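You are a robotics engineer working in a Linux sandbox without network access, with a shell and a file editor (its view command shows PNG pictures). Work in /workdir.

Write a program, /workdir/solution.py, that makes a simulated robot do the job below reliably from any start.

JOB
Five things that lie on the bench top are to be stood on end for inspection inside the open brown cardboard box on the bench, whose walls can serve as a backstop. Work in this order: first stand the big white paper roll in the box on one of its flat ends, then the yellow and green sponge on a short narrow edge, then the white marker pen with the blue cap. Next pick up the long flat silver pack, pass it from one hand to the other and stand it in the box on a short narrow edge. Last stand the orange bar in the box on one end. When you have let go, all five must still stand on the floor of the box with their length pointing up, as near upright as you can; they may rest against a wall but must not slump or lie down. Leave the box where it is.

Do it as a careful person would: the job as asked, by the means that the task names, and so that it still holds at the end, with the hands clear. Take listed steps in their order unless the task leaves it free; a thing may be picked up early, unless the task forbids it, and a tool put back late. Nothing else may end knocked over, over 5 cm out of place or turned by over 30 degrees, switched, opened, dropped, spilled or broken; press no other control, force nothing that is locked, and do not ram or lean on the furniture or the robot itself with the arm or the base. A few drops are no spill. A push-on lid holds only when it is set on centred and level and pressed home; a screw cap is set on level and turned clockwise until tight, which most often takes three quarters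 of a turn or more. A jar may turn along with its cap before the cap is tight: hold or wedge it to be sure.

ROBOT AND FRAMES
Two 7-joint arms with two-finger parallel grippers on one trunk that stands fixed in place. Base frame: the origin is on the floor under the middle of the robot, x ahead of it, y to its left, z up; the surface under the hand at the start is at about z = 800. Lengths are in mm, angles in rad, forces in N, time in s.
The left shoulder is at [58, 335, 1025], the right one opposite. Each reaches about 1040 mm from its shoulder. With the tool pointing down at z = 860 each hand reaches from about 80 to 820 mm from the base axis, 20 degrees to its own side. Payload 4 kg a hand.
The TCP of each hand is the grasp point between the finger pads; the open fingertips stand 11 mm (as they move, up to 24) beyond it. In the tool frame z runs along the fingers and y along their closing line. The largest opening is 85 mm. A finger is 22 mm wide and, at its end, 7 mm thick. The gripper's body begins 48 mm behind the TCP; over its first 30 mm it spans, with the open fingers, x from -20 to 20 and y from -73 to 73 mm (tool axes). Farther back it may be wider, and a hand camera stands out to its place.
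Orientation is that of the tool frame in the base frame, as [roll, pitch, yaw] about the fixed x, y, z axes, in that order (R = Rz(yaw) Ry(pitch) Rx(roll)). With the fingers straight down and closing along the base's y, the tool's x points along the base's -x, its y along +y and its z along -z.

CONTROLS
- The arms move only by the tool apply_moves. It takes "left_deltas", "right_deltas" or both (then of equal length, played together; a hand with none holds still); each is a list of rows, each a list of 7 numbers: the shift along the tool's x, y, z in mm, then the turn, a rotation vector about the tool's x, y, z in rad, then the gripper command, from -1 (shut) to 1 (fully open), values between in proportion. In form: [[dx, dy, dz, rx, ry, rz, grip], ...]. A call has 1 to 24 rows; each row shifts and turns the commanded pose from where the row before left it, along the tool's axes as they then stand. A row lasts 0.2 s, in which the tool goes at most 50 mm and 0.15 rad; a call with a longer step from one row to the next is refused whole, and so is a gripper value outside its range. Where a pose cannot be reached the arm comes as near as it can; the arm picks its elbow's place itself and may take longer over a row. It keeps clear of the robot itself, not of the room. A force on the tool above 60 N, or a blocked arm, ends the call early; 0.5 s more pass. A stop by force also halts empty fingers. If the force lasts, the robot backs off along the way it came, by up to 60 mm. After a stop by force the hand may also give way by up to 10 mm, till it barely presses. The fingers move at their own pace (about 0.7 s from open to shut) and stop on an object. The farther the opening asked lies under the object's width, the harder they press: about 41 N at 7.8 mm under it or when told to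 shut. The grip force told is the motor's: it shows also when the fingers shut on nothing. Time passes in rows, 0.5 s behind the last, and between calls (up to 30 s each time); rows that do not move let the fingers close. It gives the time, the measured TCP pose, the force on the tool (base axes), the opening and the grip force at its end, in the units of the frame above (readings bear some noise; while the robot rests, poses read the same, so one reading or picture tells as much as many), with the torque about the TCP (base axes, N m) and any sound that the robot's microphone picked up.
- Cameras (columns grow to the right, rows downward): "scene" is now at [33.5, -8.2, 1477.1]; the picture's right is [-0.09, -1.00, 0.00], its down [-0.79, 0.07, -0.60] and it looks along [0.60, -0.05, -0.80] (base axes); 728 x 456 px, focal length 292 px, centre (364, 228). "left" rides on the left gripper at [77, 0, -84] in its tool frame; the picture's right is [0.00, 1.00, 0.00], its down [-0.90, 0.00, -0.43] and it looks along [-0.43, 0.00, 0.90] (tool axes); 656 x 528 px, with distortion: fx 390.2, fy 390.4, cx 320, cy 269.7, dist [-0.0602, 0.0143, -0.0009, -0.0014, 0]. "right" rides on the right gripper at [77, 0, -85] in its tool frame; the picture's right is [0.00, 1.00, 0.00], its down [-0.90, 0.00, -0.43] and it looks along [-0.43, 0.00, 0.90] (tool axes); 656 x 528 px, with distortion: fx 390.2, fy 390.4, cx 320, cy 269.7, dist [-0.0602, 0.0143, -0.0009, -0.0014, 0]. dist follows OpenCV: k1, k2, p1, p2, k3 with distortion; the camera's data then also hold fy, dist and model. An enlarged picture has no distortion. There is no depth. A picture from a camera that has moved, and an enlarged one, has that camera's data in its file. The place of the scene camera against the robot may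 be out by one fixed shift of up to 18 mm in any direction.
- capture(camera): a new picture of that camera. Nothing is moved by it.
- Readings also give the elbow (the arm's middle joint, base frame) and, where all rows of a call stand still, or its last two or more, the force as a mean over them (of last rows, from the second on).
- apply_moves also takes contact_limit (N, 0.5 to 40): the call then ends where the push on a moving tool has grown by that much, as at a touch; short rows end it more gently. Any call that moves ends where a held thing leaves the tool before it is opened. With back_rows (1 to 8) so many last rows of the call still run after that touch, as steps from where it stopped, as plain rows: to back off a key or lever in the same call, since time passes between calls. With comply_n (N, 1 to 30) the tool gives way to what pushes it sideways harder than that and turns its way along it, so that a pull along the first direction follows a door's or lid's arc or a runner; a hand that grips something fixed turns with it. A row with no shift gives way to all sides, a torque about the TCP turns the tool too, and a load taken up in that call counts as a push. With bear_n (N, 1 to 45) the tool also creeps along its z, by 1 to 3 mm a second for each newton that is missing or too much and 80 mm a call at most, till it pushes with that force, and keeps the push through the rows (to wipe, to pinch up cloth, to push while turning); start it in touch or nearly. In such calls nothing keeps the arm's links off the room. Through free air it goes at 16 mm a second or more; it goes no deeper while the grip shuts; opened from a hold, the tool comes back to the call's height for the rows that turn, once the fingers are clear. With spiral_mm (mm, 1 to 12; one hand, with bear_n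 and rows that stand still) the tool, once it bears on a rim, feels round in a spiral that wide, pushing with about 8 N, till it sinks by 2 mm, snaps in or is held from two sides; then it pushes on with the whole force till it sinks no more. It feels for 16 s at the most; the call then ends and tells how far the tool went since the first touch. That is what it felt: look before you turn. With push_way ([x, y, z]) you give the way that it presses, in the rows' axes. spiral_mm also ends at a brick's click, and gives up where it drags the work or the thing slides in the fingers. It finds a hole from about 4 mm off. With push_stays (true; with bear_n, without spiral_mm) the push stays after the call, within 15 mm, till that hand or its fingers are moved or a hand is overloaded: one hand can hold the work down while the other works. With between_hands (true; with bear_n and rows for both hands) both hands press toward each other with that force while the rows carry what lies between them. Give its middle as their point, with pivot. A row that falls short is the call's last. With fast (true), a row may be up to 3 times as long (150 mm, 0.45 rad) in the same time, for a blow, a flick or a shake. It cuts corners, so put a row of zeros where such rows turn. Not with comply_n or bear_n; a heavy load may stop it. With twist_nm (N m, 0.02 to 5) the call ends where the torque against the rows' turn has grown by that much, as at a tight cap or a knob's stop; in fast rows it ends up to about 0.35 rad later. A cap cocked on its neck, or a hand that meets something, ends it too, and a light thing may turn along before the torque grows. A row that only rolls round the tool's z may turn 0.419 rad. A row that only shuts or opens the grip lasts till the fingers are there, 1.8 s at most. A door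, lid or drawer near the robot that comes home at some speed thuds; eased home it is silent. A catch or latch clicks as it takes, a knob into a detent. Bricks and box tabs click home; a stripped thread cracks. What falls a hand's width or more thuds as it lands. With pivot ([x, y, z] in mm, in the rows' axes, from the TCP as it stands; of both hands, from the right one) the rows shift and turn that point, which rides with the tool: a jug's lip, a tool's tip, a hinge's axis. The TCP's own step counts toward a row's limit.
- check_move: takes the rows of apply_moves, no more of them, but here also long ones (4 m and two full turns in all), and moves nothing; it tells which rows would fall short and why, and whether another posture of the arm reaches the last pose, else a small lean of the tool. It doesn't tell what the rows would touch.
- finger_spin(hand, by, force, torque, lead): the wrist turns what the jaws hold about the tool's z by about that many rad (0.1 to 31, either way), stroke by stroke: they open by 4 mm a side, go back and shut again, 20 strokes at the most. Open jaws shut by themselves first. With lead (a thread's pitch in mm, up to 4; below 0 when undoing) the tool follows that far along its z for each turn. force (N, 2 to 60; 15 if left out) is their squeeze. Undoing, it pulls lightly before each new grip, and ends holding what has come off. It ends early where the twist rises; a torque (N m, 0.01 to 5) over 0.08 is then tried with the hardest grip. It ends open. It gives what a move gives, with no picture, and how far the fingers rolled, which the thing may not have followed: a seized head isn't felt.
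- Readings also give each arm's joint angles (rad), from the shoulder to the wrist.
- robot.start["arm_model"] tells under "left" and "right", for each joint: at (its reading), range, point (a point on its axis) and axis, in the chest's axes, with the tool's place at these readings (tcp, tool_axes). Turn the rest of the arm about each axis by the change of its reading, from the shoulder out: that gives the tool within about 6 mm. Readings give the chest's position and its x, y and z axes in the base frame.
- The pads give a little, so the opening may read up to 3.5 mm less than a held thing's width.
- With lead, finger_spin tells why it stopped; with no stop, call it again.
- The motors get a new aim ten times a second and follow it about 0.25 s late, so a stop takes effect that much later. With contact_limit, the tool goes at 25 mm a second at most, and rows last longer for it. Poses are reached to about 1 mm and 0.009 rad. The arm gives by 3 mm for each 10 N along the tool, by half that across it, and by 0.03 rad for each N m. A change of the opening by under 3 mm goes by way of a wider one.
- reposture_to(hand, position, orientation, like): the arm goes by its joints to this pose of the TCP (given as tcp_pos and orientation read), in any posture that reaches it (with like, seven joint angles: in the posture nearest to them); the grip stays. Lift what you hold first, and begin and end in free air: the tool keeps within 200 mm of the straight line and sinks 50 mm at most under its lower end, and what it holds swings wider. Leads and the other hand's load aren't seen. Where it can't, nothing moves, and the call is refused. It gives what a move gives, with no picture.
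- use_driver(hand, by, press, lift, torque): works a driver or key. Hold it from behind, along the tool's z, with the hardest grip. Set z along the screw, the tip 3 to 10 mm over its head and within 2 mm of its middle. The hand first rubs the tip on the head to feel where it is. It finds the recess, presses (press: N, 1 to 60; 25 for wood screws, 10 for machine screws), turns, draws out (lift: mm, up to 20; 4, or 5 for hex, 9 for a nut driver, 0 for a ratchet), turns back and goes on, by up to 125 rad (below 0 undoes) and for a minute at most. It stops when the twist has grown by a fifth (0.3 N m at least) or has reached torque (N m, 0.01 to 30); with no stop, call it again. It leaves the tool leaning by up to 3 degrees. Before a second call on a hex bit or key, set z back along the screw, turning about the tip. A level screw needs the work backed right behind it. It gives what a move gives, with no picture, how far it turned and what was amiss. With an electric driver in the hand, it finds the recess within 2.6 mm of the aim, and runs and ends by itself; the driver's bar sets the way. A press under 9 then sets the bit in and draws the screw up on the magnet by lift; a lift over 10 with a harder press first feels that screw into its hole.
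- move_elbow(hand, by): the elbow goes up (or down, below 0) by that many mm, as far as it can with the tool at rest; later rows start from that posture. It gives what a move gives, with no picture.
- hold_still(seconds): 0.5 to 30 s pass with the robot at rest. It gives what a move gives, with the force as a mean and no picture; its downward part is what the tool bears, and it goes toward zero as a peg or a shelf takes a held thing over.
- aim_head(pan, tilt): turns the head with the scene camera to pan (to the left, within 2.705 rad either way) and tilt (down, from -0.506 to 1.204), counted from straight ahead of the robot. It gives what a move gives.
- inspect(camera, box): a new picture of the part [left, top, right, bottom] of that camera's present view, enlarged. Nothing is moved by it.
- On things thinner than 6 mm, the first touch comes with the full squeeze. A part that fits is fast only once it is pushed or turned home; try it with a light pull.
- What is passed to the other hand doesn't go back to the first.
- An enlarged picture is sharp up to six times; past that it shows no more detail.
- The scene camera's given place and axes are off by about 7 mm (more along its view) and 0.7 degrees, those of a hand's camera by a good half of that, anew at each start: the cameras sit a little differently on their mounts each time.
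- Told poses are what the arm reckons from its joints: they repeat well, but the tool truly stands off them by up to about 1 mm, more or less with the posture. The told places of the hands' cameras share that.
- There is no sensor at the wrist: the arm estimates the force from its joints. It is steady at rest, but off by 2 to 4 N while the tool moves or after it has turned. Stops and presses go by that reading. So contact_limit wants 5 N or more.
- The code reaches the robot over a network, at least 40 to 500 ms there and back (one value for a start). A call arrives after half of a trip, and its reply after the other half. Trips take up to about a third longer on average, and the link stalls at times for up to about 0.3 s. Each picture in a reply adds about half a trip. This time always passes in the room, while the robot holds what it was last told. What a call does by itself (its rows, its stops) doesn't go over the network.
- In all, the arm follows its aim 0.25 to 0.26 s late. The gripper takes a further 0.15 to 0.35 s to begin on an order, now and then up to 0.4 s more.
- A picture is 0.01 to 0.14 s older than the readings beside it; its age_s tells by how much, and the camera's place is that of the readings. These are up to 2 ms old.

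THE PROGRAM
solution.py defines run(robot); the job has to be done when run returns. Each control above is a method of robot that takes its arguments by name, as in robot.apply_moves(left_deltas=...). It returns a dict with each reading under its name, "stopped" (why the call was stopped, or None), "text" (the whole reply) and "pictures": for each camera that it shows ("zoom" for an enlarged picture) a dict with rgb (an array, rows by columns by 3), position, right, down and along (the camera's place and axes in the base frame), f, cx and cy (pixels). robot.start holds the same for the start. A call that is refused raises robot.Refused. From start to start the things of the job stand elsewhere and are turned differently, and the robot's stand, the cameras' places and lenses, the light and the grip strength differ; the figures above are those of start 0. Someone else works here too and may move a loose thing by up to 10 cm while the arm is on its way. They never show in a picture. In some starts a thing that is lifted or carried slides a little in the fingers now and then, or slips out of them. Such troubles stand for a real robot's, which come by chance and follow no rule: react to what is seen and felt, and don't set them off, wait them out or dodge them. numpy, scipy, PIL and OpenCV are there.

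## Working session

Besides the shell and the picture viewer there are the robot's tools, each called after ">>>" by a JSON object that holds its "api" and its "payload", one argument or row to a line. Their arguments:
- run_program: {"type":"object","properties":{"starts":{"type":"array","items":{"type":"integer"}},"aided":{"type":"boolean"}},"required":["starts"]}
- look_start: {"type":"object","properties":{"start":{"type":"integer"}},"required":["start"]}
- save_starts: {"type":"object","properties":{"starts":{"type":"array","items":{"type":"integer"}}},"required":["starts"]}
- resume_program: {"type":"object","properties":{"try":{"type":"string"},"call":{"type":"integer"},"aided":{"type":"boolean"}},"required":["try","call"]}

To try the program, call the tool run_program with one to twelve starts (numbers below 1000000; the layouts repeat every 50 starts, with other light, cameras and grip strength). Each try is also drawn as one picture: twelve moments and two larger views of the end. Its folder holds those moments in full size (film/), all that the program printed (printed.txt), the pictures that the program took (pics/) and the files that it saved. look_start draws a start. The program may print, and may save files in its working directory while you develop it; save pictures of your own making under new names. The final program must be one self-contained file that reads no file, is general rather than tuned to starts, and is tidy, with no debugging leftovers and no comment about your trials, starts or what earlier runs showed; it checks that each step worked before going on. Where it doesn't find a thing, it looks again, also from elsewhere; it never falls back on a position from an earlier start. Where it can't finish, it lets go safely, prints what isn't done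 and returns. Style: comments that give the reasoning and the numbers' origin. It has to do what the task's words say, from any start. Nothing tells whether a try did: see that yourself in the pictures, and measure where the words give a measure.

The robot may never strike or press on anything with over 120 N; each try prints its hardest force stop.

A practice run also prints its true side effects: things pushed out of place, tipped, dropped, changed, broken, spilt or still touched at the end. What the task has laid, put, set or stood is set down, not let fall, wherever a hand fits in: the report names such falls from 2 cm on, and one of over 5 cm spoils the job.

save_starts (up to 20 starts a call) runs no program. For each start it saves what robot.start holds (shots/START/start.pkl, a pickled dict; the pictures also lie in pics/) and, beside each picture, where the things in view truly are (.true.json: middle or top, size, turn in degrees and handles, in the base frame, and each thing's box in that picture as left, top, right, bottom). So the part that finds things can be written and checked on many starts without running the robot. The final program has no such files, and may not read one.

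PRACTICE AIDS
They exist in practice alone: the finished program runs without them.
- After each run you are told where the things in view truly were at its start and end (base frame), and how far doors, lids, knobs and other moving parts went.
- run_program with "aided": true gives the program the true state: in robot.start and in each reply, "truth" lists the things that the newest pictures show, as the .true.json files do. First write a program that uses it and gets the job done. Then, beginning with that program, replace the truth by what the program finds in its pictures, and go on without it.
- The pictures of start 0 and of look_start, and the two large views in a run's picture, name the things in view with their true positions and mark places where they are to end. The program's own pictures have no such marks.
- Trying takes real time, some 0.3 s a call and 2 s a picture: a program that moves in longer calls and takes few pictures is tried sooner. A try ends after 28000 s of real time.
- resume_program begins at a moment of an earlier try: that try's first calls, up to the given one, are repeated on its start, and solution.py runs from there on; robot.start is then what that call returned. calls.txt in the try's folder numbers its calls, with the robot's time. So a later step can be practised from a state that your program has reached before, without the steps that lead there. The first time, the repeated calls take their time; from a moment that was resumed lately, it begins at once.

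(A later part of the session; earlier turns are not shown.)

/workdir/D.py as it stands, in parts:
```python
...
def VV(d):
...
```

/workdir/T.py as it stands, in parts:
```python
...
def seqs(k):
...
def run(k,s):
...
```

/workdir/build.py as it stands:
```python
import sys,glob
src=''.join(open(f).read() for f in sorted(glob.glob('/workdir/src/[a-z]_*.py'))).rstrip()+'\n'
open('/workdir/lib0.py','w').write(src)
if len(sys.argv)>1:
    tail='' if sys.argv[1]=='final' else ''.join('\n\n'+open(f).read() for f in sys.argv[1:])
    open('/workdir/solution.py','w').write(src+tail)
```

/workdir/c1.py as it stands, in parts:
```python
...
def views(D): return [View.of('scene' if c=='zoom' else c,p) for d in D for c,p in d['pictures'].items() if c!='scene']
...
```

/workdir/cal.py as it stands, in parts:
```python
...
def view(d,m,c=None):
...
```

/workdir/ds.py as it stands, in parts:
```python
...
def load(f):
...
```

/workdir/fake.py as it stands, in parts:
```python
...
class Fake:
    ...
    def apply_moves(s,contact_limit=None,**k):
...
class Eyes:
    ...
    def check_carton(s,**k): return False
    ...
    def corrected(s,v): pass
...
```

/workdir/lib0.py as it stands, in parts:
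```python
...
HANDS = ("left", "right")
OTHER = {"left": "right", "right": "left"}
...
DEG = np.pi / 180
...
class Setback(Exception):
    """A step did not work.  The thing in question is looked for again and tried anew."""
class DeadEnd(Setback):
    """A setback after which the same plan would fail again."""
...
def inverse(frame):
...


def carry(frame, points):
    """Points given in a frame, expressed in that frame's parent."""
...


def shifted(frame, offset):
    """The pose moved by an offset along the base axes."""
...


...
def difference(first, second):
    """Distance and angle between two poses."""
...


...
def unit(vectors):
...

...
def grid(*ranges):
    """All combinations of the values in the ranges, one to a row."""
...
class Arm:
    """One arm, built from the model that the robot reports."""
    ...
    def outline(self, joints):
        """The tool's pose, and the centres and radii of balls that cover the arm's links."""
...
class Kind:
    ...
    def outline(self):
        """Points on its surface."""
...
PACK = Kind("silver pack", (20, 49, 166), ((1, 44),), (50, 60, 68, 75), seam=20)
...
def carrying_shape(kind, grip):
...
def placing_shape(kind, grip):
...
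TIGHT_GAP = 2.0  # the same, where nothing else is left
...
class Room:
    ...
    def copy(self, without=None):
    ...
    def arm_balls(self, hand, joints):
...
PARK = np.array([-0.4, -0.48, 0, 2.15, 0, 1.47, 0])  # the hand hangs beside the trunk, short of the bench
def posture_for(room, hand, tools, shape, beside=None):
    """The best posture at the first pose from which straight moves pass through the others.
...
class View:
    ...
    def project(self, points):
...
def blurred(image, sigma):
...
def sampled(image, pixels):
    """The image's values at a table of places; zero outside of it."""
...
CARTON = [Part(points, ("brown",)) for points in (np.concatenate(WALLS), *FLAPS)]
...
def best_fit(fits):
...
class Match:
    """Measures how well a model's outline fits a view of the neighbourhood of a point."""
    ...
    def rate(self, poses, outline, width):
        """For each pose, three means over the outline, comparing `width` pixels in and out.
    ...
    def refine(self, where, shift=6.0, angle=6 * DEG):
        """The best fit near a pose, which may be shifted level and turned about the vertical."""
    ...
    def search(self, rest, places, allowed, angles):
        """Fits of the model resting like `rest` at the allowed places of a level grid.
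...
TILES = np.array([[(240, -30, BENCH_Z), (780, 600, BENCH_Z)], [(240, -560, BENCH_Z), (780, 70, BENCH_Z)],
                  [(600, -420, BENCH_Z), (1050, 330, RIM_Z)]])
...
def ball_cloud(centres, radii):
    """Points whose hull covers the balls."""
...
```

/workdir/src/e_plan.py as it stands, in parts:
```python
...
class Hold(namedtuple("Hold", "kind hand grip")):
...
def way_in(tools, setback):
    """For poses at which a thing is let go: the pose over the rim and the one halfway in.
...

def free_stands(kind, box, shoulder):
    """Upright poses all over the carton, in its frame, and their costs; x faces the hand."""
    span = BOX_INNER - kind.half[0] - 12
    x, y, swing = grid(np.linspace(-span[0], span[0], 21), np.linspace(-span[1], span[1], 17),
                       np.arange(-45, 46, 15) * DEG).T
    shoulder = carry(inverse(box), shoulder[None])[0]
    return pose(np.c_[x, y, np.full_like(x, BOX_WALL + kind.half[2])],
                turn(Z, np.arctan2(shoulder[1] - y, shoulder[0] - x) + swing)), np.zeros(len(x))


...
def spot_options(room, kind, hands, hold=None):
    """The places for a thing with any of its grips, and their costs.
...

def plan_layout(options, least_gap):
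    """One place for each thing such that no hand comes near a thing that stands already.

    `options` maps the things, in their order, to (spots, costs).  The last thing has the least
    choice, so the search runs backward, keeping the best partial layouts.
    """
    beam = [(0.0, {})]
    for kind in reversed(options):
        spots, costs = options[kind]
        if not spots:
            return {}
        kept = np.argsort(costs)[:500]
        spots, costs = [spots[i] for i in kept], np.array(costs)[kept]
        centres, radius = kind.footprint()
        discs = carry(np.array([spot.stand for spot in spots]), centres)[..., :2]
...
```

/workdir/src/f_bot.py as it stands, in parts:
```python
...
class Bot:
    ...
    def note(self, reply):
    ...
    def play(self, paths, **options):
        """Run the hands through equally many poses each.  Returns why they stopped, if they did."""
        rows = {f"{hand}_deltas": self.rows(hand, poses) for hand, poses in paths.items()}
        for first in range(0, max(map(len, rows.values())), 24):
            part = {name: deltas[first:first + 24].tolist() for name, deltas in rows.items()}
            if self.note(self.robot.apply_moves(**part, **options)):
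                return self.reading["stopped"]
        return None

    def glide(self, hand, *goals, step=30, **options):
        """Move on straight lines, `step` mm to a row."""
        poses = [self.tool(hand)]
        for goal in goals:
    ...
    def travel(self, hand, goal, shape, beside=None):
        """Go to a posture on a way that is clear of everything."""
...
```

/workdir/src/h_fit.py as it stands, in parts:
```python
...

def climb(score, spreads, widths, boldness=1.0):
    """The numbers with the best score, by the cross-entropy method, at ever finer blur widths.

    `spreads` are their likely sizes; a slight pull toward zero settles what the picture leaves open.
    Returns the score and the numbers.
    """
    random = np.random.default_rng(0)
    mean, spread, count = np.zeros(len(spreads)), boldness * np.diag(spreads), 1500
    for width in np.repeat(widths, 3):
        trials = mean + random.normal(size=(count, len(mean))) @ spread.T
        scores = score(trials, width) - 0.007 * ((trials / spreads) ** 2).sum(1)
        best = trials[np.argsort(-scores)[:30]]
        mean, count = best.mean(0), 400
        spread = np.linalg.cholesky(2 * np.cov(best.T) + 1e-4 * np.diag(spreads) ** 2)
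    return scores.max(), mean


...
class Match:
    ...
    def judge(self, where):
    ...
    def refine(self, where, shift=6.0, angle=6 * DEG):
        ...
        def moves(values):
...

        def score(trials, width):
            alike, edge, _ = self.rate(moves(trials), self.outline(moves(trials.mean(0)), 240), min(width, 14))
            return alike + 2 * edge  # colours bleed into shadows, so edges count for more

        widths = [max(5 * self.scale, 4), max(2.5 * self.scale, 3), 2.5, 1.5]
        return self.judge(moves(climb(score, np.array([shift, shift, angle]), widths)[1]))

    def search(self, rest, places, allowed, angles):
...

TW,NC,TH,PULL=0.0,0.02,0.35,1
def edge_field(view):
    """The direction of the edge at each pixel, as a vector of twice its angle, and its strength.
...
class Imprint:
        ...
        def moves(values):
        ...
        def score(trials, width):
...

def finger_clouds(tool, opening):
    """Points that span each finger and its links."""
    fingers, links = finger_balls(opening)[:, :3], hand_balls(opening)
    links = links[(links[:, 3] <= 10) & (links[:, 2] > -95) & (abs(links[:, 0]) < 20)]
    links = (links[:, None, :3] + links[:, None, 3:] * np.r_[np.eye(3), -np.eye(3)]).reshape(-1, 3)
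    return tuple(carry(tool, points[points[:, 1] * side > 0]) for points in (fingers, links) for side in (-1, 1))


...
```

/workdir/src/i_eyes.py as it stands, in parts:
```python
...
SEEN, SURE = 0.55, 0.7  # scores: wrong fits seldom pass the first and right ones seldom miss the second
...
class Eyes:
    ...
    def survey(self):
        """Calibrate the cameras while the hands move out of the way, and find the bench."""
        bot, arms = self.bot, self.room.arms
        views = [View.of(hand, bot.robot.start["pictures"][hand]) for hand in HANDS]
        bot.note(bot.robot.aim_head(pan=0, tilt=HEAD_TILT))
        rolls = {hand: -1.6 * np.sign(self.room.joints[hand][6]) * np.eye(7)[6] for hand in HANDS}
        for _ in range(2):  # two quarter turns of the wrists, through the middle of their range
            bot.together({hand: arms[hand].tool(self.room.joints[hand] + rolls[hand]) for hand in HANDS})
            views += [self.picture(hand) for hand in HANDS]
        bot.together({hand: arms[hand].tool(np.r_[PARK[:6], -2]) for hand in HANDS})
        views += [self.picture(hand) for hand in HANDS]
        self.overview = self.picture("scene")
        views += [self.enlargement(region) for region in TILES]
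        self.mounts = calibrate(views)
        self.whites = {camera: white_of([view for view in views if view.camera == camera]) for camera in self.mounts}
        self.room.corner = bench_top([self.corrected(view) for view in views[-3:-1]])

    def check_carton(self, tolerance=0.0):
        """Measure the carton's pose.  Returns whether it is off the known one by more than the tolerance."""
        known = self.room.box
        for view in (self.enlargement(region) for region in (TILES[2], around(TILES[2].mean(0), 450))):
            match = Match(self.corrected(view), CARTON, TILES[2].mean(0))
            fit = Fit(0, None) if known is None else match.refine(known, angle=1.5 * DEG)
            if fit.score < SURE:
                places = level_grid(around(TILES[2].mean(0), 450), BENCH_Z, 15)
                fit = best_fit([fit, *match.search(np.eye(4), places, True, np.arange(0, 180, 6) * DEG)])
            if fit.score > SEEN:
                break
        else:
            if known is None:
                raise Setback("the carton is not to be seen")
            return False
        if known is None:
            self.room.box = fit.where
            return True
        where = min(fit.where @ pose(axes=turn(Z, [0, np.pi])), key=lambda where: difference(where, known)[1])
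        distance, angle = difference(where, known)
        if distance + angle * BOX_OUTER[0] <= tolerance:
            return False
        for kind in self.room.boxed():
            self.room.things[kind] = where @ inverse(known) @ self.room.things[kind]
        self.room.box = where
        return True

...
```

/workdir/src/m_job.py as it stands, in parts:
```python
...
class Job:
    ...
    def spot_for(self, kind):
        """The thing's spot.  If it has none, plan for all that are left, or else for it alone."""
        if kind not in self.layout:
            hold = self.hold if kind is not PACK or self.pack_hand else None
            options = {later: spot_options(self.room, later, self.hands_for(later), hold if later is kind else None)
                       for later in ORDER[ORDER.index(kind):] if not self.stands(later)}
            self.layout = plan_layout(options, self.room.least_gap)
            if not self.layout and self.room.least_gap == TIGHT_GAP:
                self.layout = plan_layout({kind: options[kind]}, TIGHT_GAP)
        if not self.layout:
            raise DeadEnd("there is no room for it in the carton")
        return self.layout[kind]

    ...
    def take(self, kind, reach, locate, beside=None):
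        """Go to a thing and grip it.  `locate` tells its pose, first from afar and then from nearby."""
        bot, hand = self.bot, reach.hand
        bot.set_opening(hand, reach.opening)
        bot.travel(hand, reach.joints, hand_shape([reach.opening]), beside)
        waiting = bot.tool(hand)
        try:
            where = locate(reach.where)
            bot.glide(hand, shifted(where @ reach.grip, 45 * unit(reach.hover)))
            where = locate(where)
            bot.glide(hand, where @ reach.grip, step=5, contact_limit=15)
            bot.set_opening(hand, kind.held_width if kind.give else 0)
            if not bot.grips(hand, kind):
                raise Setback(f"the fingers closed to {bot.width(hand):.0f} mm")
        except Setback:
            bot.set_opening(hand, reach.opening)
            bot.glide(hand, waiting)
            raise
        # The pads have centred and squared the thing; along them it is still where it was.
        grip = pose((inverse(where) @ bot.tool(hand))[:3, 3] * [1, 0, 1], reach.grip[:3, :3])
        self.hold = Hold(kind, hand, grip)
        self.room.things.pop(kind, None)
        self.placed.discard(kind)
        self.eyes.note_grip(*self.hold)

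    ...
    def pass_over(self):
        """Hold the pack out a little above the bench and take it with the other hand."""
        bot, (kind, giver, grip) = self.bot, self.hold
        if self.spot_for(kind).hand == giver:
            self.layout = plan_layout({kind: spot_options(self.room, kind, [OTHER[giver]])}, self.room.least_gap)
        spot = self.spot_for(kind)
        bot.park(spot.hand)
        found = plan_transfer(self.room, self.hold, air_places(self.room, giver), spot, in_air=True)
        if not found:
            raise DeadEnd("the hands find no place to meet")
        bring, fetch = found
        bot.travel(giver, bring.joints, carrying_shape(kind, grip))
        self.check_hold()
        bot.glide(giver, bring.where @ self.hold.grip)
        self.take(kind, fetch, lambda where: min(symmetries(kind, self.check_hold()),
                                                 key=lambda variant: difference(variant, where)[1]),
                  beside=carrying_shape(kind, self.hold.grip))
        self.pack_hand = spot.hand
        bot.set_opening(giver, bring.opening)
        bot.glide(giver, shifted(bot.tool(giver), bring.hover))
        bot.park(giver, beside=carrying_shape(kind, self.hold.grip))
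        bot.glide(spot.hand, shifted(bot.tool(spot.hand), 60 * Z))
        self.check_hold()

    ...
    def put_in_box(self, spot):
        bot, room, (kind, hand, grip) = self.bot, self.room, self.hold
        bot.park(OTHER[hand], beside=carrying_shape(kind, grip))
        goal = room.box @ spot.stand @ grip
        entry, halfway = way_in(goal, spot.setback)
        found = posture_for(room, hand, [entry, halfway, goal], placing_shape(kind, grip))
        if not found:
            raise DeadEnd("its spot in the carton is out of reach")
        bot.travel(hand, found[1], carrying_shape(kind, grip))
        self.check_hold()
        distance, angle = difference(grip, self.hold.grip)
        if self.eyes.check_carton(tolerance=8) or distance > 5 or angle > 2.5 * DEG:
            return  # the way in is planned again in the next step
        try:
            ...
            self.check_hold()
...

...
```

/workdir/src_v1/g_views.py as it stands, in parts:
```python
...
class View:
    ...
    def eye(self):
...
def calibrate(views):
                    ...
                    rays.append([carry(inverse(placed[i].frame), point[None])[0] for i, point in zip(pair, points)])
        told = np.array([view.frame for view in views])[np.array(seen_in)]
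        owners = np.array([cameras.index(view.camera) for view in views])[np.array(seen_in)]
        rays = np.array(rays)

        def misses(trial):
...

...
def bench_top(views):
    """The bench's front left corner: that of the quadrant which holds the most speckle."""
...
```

```bash
cd /workdir; python3 - <<'E'
import re
p='src/h_fit.py'; s=open(p).read()
s=s.replace('''def climb(score, spreads, widths, boldness=1.0):
    """The numbers with the best score, by the cross-entropy method, at ever finer blur widths.

    `spreads` are their likely sizes; a slight pull toward zero settles what the picture leaves open.
    Returns the score and the numbers.
    """
    random = np.random.default_rng(0)
    mean, spread, count = np.zeros(len(spreads)), boldness * np.diag(spreads), 1500
    for width in np.repeat(widths, 3):
        trials = mean + random.normal(size=(count, len(mean))) @ spread.T
        scores = score(trials, width) - 0.007 * ((trials / spreads) ** 2).sum(1)
        best = trials[np.argsort(-scores)[:30]]
        mean, count = best.mean(0), 400
        spread = np.linalg.cholesky(2 * np.cov(best.T) + 1e-4 * np.diag(spreads) ** 2)
    return scores.max(), mean
''','''def climb(score, start, spreads, widths):
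    """The numbers with the best score, by the cross-entropy method, at ever finer blur widths.

    `spreads` tell how far from the start to look.  Returns the score and the numbers.
    """
    random = np.random.default_rng(0)
    mean, spread, count = start, np.diag(spreads), 1500
    for width in np.repeat(widths, 3):
        trials = mean + random.normal(size=(count, len(mean))) @ spread.T
        scores = score(trials, width)
        best = trials[np.argsort(-scores)[:30]]
        mean, count = best.mean(0), 400
        spread = np.linalg.cholesky(2 * np.cov(best.T) + 1e-4 * np.diag(spreads) ** 2)
    return scores.max(), mean


def pull(values, spreads):
    """A slight cost of straying from zero.  It settles what a picture leaves open."""
    return 0.007 * ((values / spreads) ** 2).sum(-1)
''')
s=s.replace('''            return alike + 2 * edge  # colours bleed into shadows, so edges count for more

        widths = [max(5 * self.scale, 4), max(2.5 * self.scale, 3), 2.5, 1.5]
        return self.judge(moves(climb(score, np.array([shift, shift, angle]), widths)[1]))
''','''            return alike + 2 * edge - pull(trials, spreads)  # colours bleed into shadows, so edges count double

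        spreads = np.array([shift, shift, angle])
        widths = [max(5 * self.scale, 4), max(2.5 * self.scale, 3), 2.5, 1.5]
        return self.judge(moves(climb(score, np.zeros(3), spreads, widths)[1]))
''')
a=s.index('        def score(trials, width):\n            return (sampled(fields'); b=s.index('def finger_clouds')
s=s[:a]+'''        def score(trials, width, thinning=1):
            seen = sampled(fields[width], view.project(carry(moves(trials), self.points[::thinning])))
            cost = pull(trials, self.spreads)  # a long slide is not much less likely than a middling one
            return (seen * self.edges[::thinning]).sum(2).mean(1) - np.minimum(cost, JUMP + cost / SLOPE)

        field = edge_field(view)[0]
        fields = {width: blurred(field, width) for width in (4, 2.5, 1.5, 0.8)}
        # Stripes in the print give false peaks, so climb from the highest few, and from no slide.
        trials = grid(np.arange(-16, 17, 2), [0], np.arange(-16, 17, 2), np.arange(-8, 8.1, 0.5) * self.spreads[3])
        trials, starts = trials[np.argsort(-score(trials, 4, 4))], [np.zeros(4)]
        for _ in range(NS):
            trials = trials[np.linalg.norm((trials - starts[-1]) / self.spreads, axis=1) > 1]
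            starts.append(trials[0])
        climbs = [climb(score, start, BOLD * self.spreads, list(fields)) for start in starts]
        agreement, values = max(climbs, key=lambda entry: entry[0])
        return inverse(moves(values)) @ tool, agreement / (self.edges ** 2).sum(1).mean()


'''+s[b:]
s=s.replace("TW,NC,TH,PULL=0.0,0.02,0.35,1","TW,NC,TH,JUMP,SLOPE,NS,BOLD=2,0.05,0.35,0.03,10,3,0.35")
open(p,'w').write(s)
E
python3 build.py; (timeout 570 python3 -W ignore T.py pack,bar,sponge 'pass'  > o0.txt 2>&1 &); timeout 570 python3 -W ignore T.py pen,roll 'pass'; sleep 5; cat o0.txt
```

```text
pen 60 pass                           rms [0.85, 1.37, 0.34] max [2.3 3.2 0.9] q 0.68 min 0.45 worst [[2, 53], [0, 60], [5, 60]]
roll 65 pass                           rms [1.18, 0.77, 1.12] max [3.7 2.2 4. ] q 0.78 min 0.31 worst [[4, 72], [11, 50], [11, 50]]
pack 85 pass                           rms [3.97, 2.0, 1.29] max [23.8 11.   9.9] q 0.67 min 0.23 worst [[9, 60], [9, 60], [9, 60]]
```

```bash
cd /workdir; cat o0.txt; python3 D.py 020_start9 65 66 67 68 69
```

```text
pack 85 pass                           rms [3.97, 2.0, 1.29] max [23.8 11.   9.9] q 0.67 min 0.23 worst [[9, 60], [9, 60], [9, 60]]
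```

View /workdir/v/a.png

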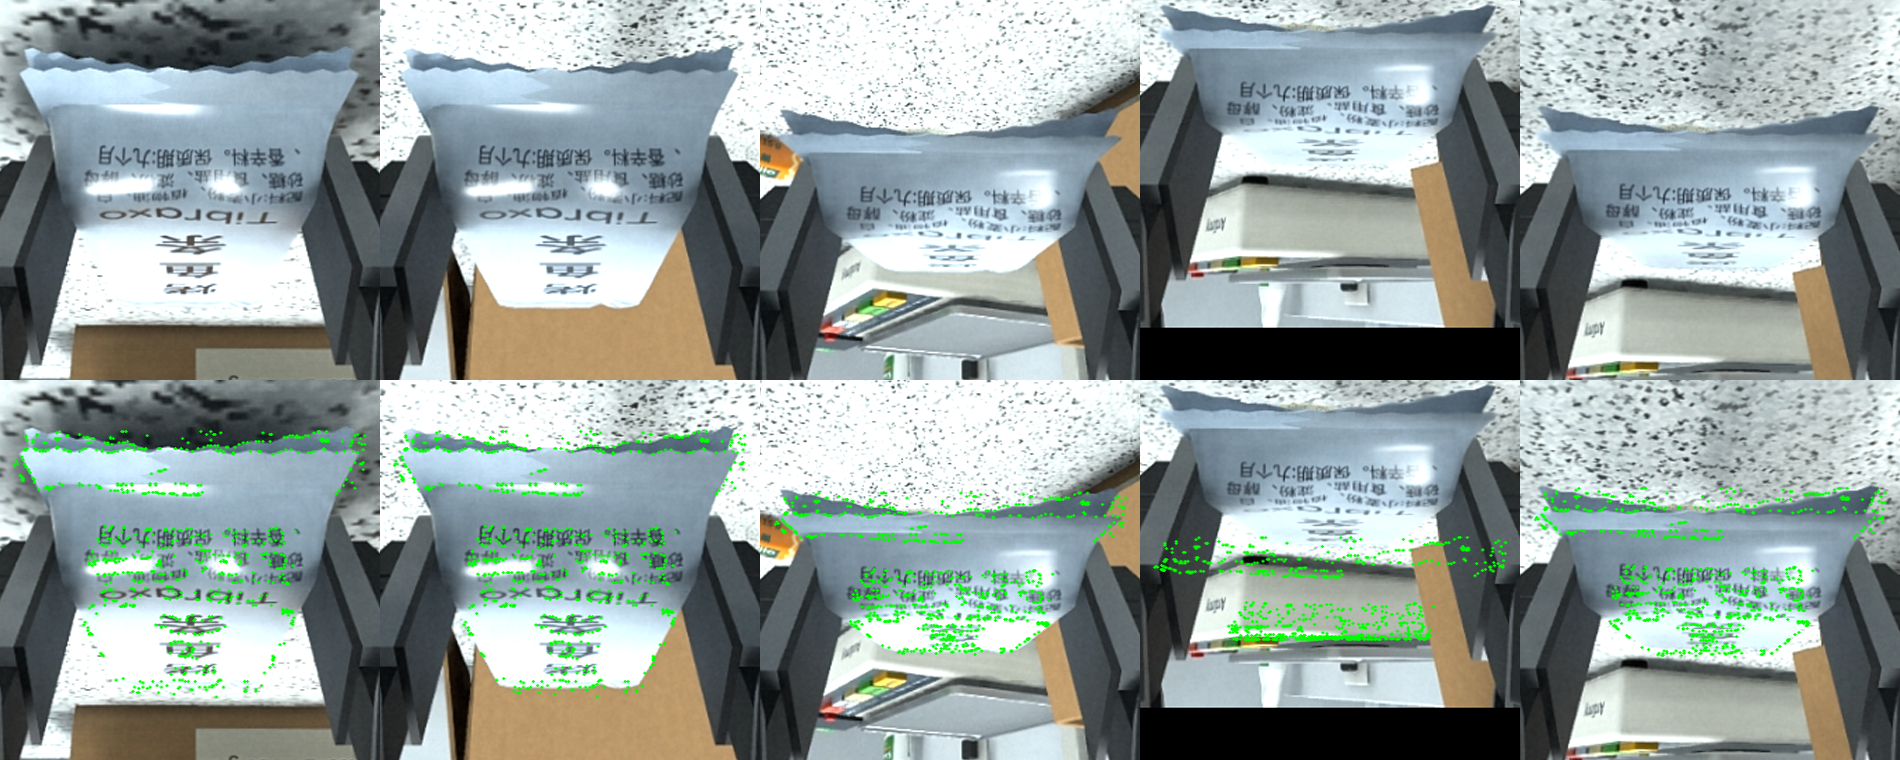

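```bash
cd /workdir; cat o0.txt; pkill -f T.py; python3 - <<'E'
p='src/h_fit.py'; s=open(p).read()
s=s.replace('''            cost = pull(trials, self.spreads)  # a long slide is not much less likely than a middling one
            return (seen * self.edges[::thinning]).sum(2).mean(1) - np.minimum(cost, JUMP + cost / SLOPE)
''','''            # Once its weight begins to turn a thing, it may well turn far.
            turning = pull(trials[:, 3:], self.spreads[3:])
            cost = pull(trials[:, :3], self.spreads[:3]) + np.minimum(turning, JUMP + turning / SLOPE)
            return (seen * self.edges[::thinning]).sum(2).mean(1) - cost
''')
s=s.replace("np.arange(-16, 17, 2), [0], np.arange(-16, 17, 2), np.arange(-8, 8.1, 0.5)","np.arange(-12, 13, 2), [0], np.arange(-12, 13, 2), np.arange(-6, 6.1, 0.5)")
s=s.replace("0.03,10,3,0.35","0.015,8,2,0.35")
open(p,'w').write(s)
E
python3 build.py; cat > T1.py <<'E'
import sys; sys.argv=[sys.argv[0],'pack']+sys.argv[1:]
src=open('T.py').read().split("for n in sys.argv[1]")[0]; exec(src)
k=PACK; S=seqs(k)
for setting in sys.argv[2:]:
    old=dict(vars(lib0)); exec(setting,vars(lib0))
    for key,s in S.items():
        if sno(key[0])==9 and '020' in key[0] and key[2]==60: t0=time.time(); print(setting,np.round(run(k,s),2).tolist(),time.time()-t0)
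    vars(lib0).update(old)
E
sed -i '1a import time' T1.py; python3 -W ignore T1.py pass 'TW=0;NC=.02' 'TW=1;NC=.04' 'JUMP=0.005;SLOPE=20'
```

```text
pack 85 pass                           rms [3.97, 2.0, 1.29] max [23.8 11.   9.9] q 0.67 min 0.23 worst [[9, 60], [9, 60], [9, 60]]
bar 48 pass                           rms [1.04, 1.5, 0.43] max [2.2 6.3 2. ] q 0.76 min 0.49 worst [[9, 60], [4, 68], [5, 53]]
pass [[0.43, -0.22, 0.02, 0.81], [1.18, 0.73, 0.3, 0.34], [1.43, 0.51, 0.12, 0.37], [1.55, 0.59, 0.11, 0.37]] 7.702207088470459
TW=0;NC=.02 [[0.44, -0.22, 0.02, 0.79], [1.56, 0.76, 0.52, 0.37], [3.14, 0.16, 1.48, 0.41], [3.63, -0.16, 1.86, 0.42]] 7.416003465652466
TW=1;NC=.04 [[0.43, -0.22, 0.02, 0.77], [1.18, 0.68, 0.29, 0.37], [2.85, 0.6, 1.15, 0.39], [3.29, 0.26, 1.46, 0.39]] 6.405917644500732
JUMP=0.005;SLOPE=20 [[0.43, -0.22, 0.02, 0.81], [1.19, 0.71, 0.31, 0.37], [1.37, 0.48, 0.07, 0.37], [1.56, 0.59, 0.12, 0.37]] 6.100066900253296
```

```bash
cd /workdir; (python3 -W ignore T.py pack,bar,pen,roll,sponge 'pass' > o0.txt 2>&1 &) ; cat cal.py | head -40; cat > k1.py <<'E'
import os; os.environ['OMP_NUM_THREADS']='1'
from D import *
cv2.setNumThreads(1)
arms={h:Arm(pickle.load(open('shots/0/start.pkl','rb')),h) for h in HANDS}
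for r in sorted(glob.glob('runs/020*')):
    out=[]
    for f in sorted(glob.glob(r+'/d*checkcarton.pkl')):
        d=ds.load(f)
        if not d['hold'] or d['box'] is None: continue
        v=VV(d); room=Room(arms,d['joints']); b=()
        for h in HANDS:
            c,rad=room.arm_balls(h,d['joints'][h]); b+=tuple(ball_cloud(c[l],rad[l]) for l in (slice(1,7),slice(6,13),slice(12,None)))
        v.blockers=b; m=Match(v,CARTON,TILES[2].mean(0)); t=[t for t in d['truth'] if t['name']=='stock carton']
        fit=m.refine(d['box'],angle=1.5*DEG); al,_,sh=m.rate(fit.where[None],m.outline(fit.where,240),max(3*m.scale,3))[:,0]
        wrong=[]
        for off in ([25,0,0],[0,25,0],[-60,0,0],[0,-60,0]):
            w=m.refine(shifted(d['box'],np.array(off,float)),angle=1.5*DEG); a2,_,s2=m.rate(w.where[None],m.outline(w.where,240),max(3*m.scale,3))[:,0]
            wrong.append(f'{a2/s2:.2f}/{difference(w.where,d["box"])[0]:.0f}')
        print(r[9:],f[-20:-16],f'score {fit.score:.2f} q {al/sh:.2f} shown {sh:.2f} off {difference(fit.where,d["box"])[0]:.1f}',*wrong,flush=True)
E
timeout 550 python3 k1.py
```

```text
import ds,time,sys,os,pickle,io,contextlib
from lib0 import *
np.set_printoptions(precision=1,suppress=True,linewidth=200)
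def mounts(r,redo=False):
    f=f'/workdir/runs/{r}/mounts.pk'
    if redo or not os.path.exists(f):
        D=ds.run(r,('start','calib','tile'))
        with contextlib.redirect_stdout(io.StringIO()): m=calibrate([View.of('scene' if c=='zoom' else c,p) for d in D for c,p in d['pictures'].items() if c!='scene'])
        pickle.dump(m,open(f,'wb'))
    return pickle.load(open(f,'rb'))
def view(d,m,c=None):
    c=c or next(iter(d['pictures'])); p=d['pictures'][c]
    v=View.of(('scene' if c=='zoom' else c),p); v.frame=v.frame@m[v.camera]; return v
def u8(v,g=1): return np.ascontiguousarray(np.clip(v.image*g,0,255).astype(np.uint8)[...,::-1])
def crop(v,pts,size=300,pad=15,draw=(),g=1):
    px=v.project(pts); lo,hi=px.min(0)-pad,px.max(0)+pad; c=(lo+hi)/2; s=size/(hi-lo).max()
    M=np.array([[s,0,size/2-s*c[0]],[0,s,size/2-s*c[1]]])
    im=cv2.warpAffine(u8(v,g),M,(size,size),flags=cv2.INTER_CUBIC)
    for P,col in draw:
        for p in v.project(P)@M[:,:2].T+M[:,2]:
            if abs(p).max()<1e4: cv2.circle(im,tuple((p*16).astype(int)),14,col,-1,cv2.LINE_AA,4)
    return im
RUNS=['017_start0','018_start2','018_start3','018_start12','018_start16']
RUNS+=[f'019_start{s}' for s in (4,5,6,7,8,9,10,11,13,14,15,17)]
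NAMES={ROLL:'till roll',SPONGE:'sponge',PEN:'marker pen',PACK:'dried fish pack',BAR:'crisp bar'}
BYNAME={k.name:k for k in ORDER}
def tr(d,k):
    for t in d['truth']:
        if t['name']==NAMES[k]: return t
def lying(k,t):
    c=np.array(t['centre'],float)
    if k is SPONGE:
        cs=np.array(t['corners']); e=max([cs[1]-cs[0],cs[2]-cs[1]],key=lambda v:np.hypot(*v[:2])); y=np.arctan2(e[1],e[0])
    else: y=(t['yaw']+(90 if k.seam else 180))*DEG
    return pose(c,turn(Z,y)@LYING)
import truth as _tr
def sno(r): return int(r.split('start')[1].split('_')[0])
def truebox(r):
    b=_tr.boxpose(_tr.load(sno(r)%50)); return pose([*b[0],800],turn(Z,b[1]*DEG))
def truecorner(r): return np.array(_tr.load(sno(r)%50)['dried fish pack']['centre'][:2])-[470,-150]+[320,490]
start11 d019 score 0.87 q 0.87 shown 0.72 off 0.9 0.87/0 0.87/0 0.86/1 0.40/56
start11 d032 score 0.88 q 0.88 shown 0.81 off 0.5 0.87/1 0.88/1 0.87/1 0.39/49
start11 d055 score 0.82 q 0.82 shown 0.78 off 1.5 0.84/0 0.82/2 0.15/41 0.45/45
start11 d073 score 0.84 q 0.84 shown 0.93 off 0.6 0.84/0 0.84/0 0.16/45 0.38/57
start11 d086 score 0.85 q 0.85 shown 0.97 off 0.6 0.85/0 0.85/1 0.25/30 0.43/50
start18 d019 score 0.71 q 0.91 shown 0.47 off 0.4 0.91/1 0.90/1 0.14/41 0.01/64
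start18 d032 score 0.92 q 0.92 shown 0.79 off 0.3 0.92/0 0.92/0 0.36/22 0.40/48
start18 d045 score 0.92 q 0.92 shown 0.62 off 0.2 0.92/0 0.92/0 0.43/21 0.04/58
start18 d063 score 0.78 q 0.91 shown 0.51 off 0.2 0.90/1 0.90/1 0.16/39 0.02/65
start18 d076 score 0.92 q 0.92 shown 0.76 off 0.3 0.92/0 0.92/0 0.17/30 0.33/52
start2 d019 score 0.64 q 0.93 shown 0.41 off 0.7 0.93/1 0.93/1 0.10/52 0.44/59
start2 d042 score 0.89 q 0.89 shown 0.77 off 0.1 0.89/0 0.89/0 0.24/43 0.36/40
start2 d055 score 0.64 q 0.92 shown 0.42 off 0.5 0.93/1 0.92/1 0.17/47 0.26/55
start2 d073 score 0.85 q 0.85 shown 1.00 off 0.1 0.85/0 0.85/0 0.85/0 0.43/46
start2 d086 score 0.87 q 0.87 shown 0.98 off 0.2 0.87/0 0.87/0 0.23/47 0.43/41
start20 d019 score 0.88 q 0.88 shown 0.86 off 0.1 0.88/0 0.88/0 0.20/56 0.37/57
start20 d042 score 0.90 q 0.90 shown 0.83 off 0.4 0.90/1 0.90/0 0.38/17 0.37/46
start20 d055 score 0.87 q 0.87 shown 1.00 off 0.1 0.87/0 0.87/0 0.60/5 0.41/46
start20 d073 score 0.91 q 0.91 shown 0.61 off 0.2 0.91/1 0.91/0 0.90/1 0.50/50
start20 d086 score 0.88 q 0.88 shown 0.76 off 0.2 0.88/0 0.88/0 0.23/45 0.36/57
start8 d029 score 0.88 q 0.88 shown 0.79 off 0.7 0.88/0 0.88/1 0.11/40 0.36/38
start8 d042 score 0.90 q 0.90 shown 0.85 off 0.0 0.90/0 0.89/0 0.11/41 0.42/47
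start8 d055 score 0.88 q 0.88 shown 1.00 off 0.1 0.88/0 0.88/0 0.11/40 0.46/38
start8 d057 score 0.88 q 0.88 shown 1.00 off 0.1 0.88/0 0.88/0 0.10/43 0.46/38
start8 d075 score 0.59 q 0.92 shown 0.38 off 1.3 0.92/2 0.92/2 0.13/32 0.46/49
start8 d077 score 0.36 q 0.36 shown 1.00 off 1.2 0.36/1 0.36/1 0.06/46 0.05/66
start8 d079 score 0.90 q 0.90 shown 0.62 off 0.2 0.89/0 0.89/0 0.07/40 0.41/37
start8 d092 score 0.87 q 0.87 shown 0.84 off 0.2 0.87/0 0.87/0 0.86/1 0.43/40
start8 d094 score 0.88 q 0.88 shown 0.88 off 0.3 0.88/0 0.88/0 0.75/4 0.45/40
start9 d019 score 0.88 q 0.88 shown 0.68 off 0.0 0.89/1 0.88/0 0.12/61 0.36/43
start9 d032 score 0.89 q 0.89 shown 0.84 off 0.2 0.89/0 0.89/0 0.50/11 0.39/48
start9 d055 score 0.87 q 0.87 shown 0.98 off 0.3 0.87/0 0.87/0 0.27/29 0.42/45
start9 d073 score 0.85 q 0.85 shown 0.98 off 0.1 0.85/0 0.85/0 0.58/9 0.40/43
start9 d086 score 0.86 q 0.86 shown 0.97 off 0.0 0.86/0 0.86/1 0.25/36 0.44/57
```

```bash
cd /workdir; python3 - <<'E'
def sub(p,a,b):
    s=open(p).read(); assert s.count(a)==1,(p,a,s.count(a)); open(p,'w').write(s.replace(a,b))
sub('src/i_eyes.py','''        self.room.corner = bench_top([self.corrected(view) for view in views[-3:-1]])
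''','''        self.room.corner = bench_top([self.corrected(view) for view in views[-3:-1]])
        self.check_carton()
''')
sub('src/i_eyes.py','''                fit = best_fit([fit, *match.search(np.eye(4), places, True, np.arange(0, 180, 6) * DEG)])
''','''                moved = best_fit(match.search(np.eye(4), places, True, np.arange(0, 180, 6) * DEG))
                if known is None or moved.score > SURE:  # a poor fit may only mean that an arm is in the way
                    fit = moved
''')
sub('src/g_views.py','''        told = np.array([view.frame for view in views])[np.array(seen_in)]
        owners = np.array([cameras.index(view.camera) for view in views])[np.array(seen_in)]
        rays = np.array(rays)
''','''        if len(rays) < 20:
            raise Setback("the bench top is not to be seen")
        told = np.array([view.frame for view in views])[np.array(seen_in)]
        owners = np.array([cameras.index(view.camera) for view in views])[np.array(seen_in)]
        rays = np.array(rays)
''')
sub('src/f_bot.py','''            if self.note(self.robot.apply_moves(**part, **options)):
                return self.reading["stopped"]
        return None
''','''            try:
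                if self.note(self.robot.apply_moves(**part, **options)):
                    return self.reading["stopped"]
            except self.robot.Refused as refusal:
                raise Setback(f"a move was refused: {refusal}") from refusal
        return None
''')
sub('src/e_plan.py','''def free_stands(kind, box, shoulder):''','''def plan_entry(room, hold, spot):
    """The posture over the rim from which the hand gets straight to the spot, or None."""
    kind, hand, grip = hold
    room, goal = room.copy(without=kind), room.box @ spot.stand @ grip
    room.joints[OTHER[hand]] = PARK
    found = posture_for(room, hand, [*way_in(goal, spot.setback), goal], placing_shape(kind, grip))
    return found and found[1]


def free_stands(kind, box, shoulder):''')
sub('src/e_plan.py','''def plan_layout(options, least_gap):
    """One place for each thing such that no hand comes near a thing that stands already.

    `options` maps the things, in their order, to (spots, costs).  The last thing has the least
    choice, so the search runs backward, keeping the best partial layouts.
    """
''','''def plan_layout(room, options):
    """One spot for each thing, or none at all.  `options` maps the things, in their order, to (spots, costs).

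    The options were sifted with rough checks only.  Where the arm turns out not to get to a
    chosen spot, that one and those like it are struck out.
    """
    for _ in range(8):
        layout = best_layout(options, room.least_gap)
        failed = [kind for kind, spot in layout.items() if plan_entry(room, Hold(kind, *spot[:2]), spot) is None]
        if not failed:
            return layout
        for kind in failed:
            spots, costs = options[kind]
            offs = np.array([difference(spot.stand, layout[kind].stand) for spot in spots])
            kept = np.flatnonzero((offs > (30, 10 * DEG)).any(1) | [spot.grip is not layout[kind].grip for spot in spots])
            options = {**options, kind: ([spots[i] for i in kept], [costs[i] for i in kept])}
    return {}


def best_layout(options, least_gap):
    """The cheapest spots such that no hand comes near a thing that stands already.

    The last thing has the least choice, so the search runs backward, keeping the best partial layouts.
    """
''')
sub('src/m_job.py','''            self.layout = plan_layout(options, self.room.least_gap)
''','''            self.layout = plan_layout(self.room, options)
''')
sub('src/m_job.py','''plan_layout({kind: options[kind]}, TIGHT_GAP)''','''plan_layout(self.room, {kind: options[kind]})''')
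sub('src/m_job.py','''plan_layout({kind: spot_options(self.room, kind, [OTHER[giver]])}, self.room.least_gap)''','''plan_layout(self.room, {kind: spot_options(self.room, kind, [OTHER[giver]])})''')
sub('src/m_job.py','''        goal = room.box @ spot.stand @ grip
        entry, halfway = way_in(goal, spot.setback)
        found = posture_for(room, hand, [entry, halfway, goal], placing_shape(kind, grip))
        if not found:
            raise DeadEnd("its spot in the carton is out of reach")
        bot.travel(hand, found[1], carrying_shape(kind, grip))
''','''        entry, halfway = way_in(room.box @ spot.stand @ grip, spot.setback)
        joints = plan_entry(room, self.hold, spot)
        if joints is None:
            raise DeadEnd("its spot in the carton is out of reach")
        bot.travel(hand, joints, carrying_shape(kind, grip))
''')
sub('src/m_job.py','''            where = locate(reach.where)
            bot.glide(hand, shifted(where @ reach.grip, 45 * unit(reach.hover)))
            where = locate(where)
''','''            where = locate(reach.where)
            for _ in range(4):  # until two looks agree, for someone may just be moving it
                bot.glide(hand, shifted(where @ reach.grip, 45 * unit(reach.hover)))
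                before, where = where, locate(where)
                if difference(before, where)[0] < 4:
                    break
''')
E
sed -i 's/return found and found\[1\]/return found[1] if found else None/' src/e_plan.py; python3 build.py; cat o0.txt; timeout 500 python3 fake.py 13 24 27 31
```

```text
13 OK sim 228s carry 102s cpu 25s calls 119 L60/75/60 looks5 | All five stand in the carton. x1
24 OK sim 279s carry 112s cpu 28s calls 141 L60/68/60 stage:onge looks5 | All five stand in the carton. x1
27 OK sim 283s carry 120s cpu 27s calls 145 L60/60/60 stage: bar looks5 | All five stand in the carton. x1
31 OK sim 254s carry 120s cpu 23s calls 134 L60/68/60 stage: pen looks5 | All five stand in the carton. x1
```

```bash
cd /workdir; python3 build.py spy.py; cat o0.txt
```

```text
pack 85 pass                           rms [0.72, 1.12, 0.36] max [2. 3. 1.] q 0.67 min 0.34 worst [[7, 75], [3, 68], [13, 75]]
```

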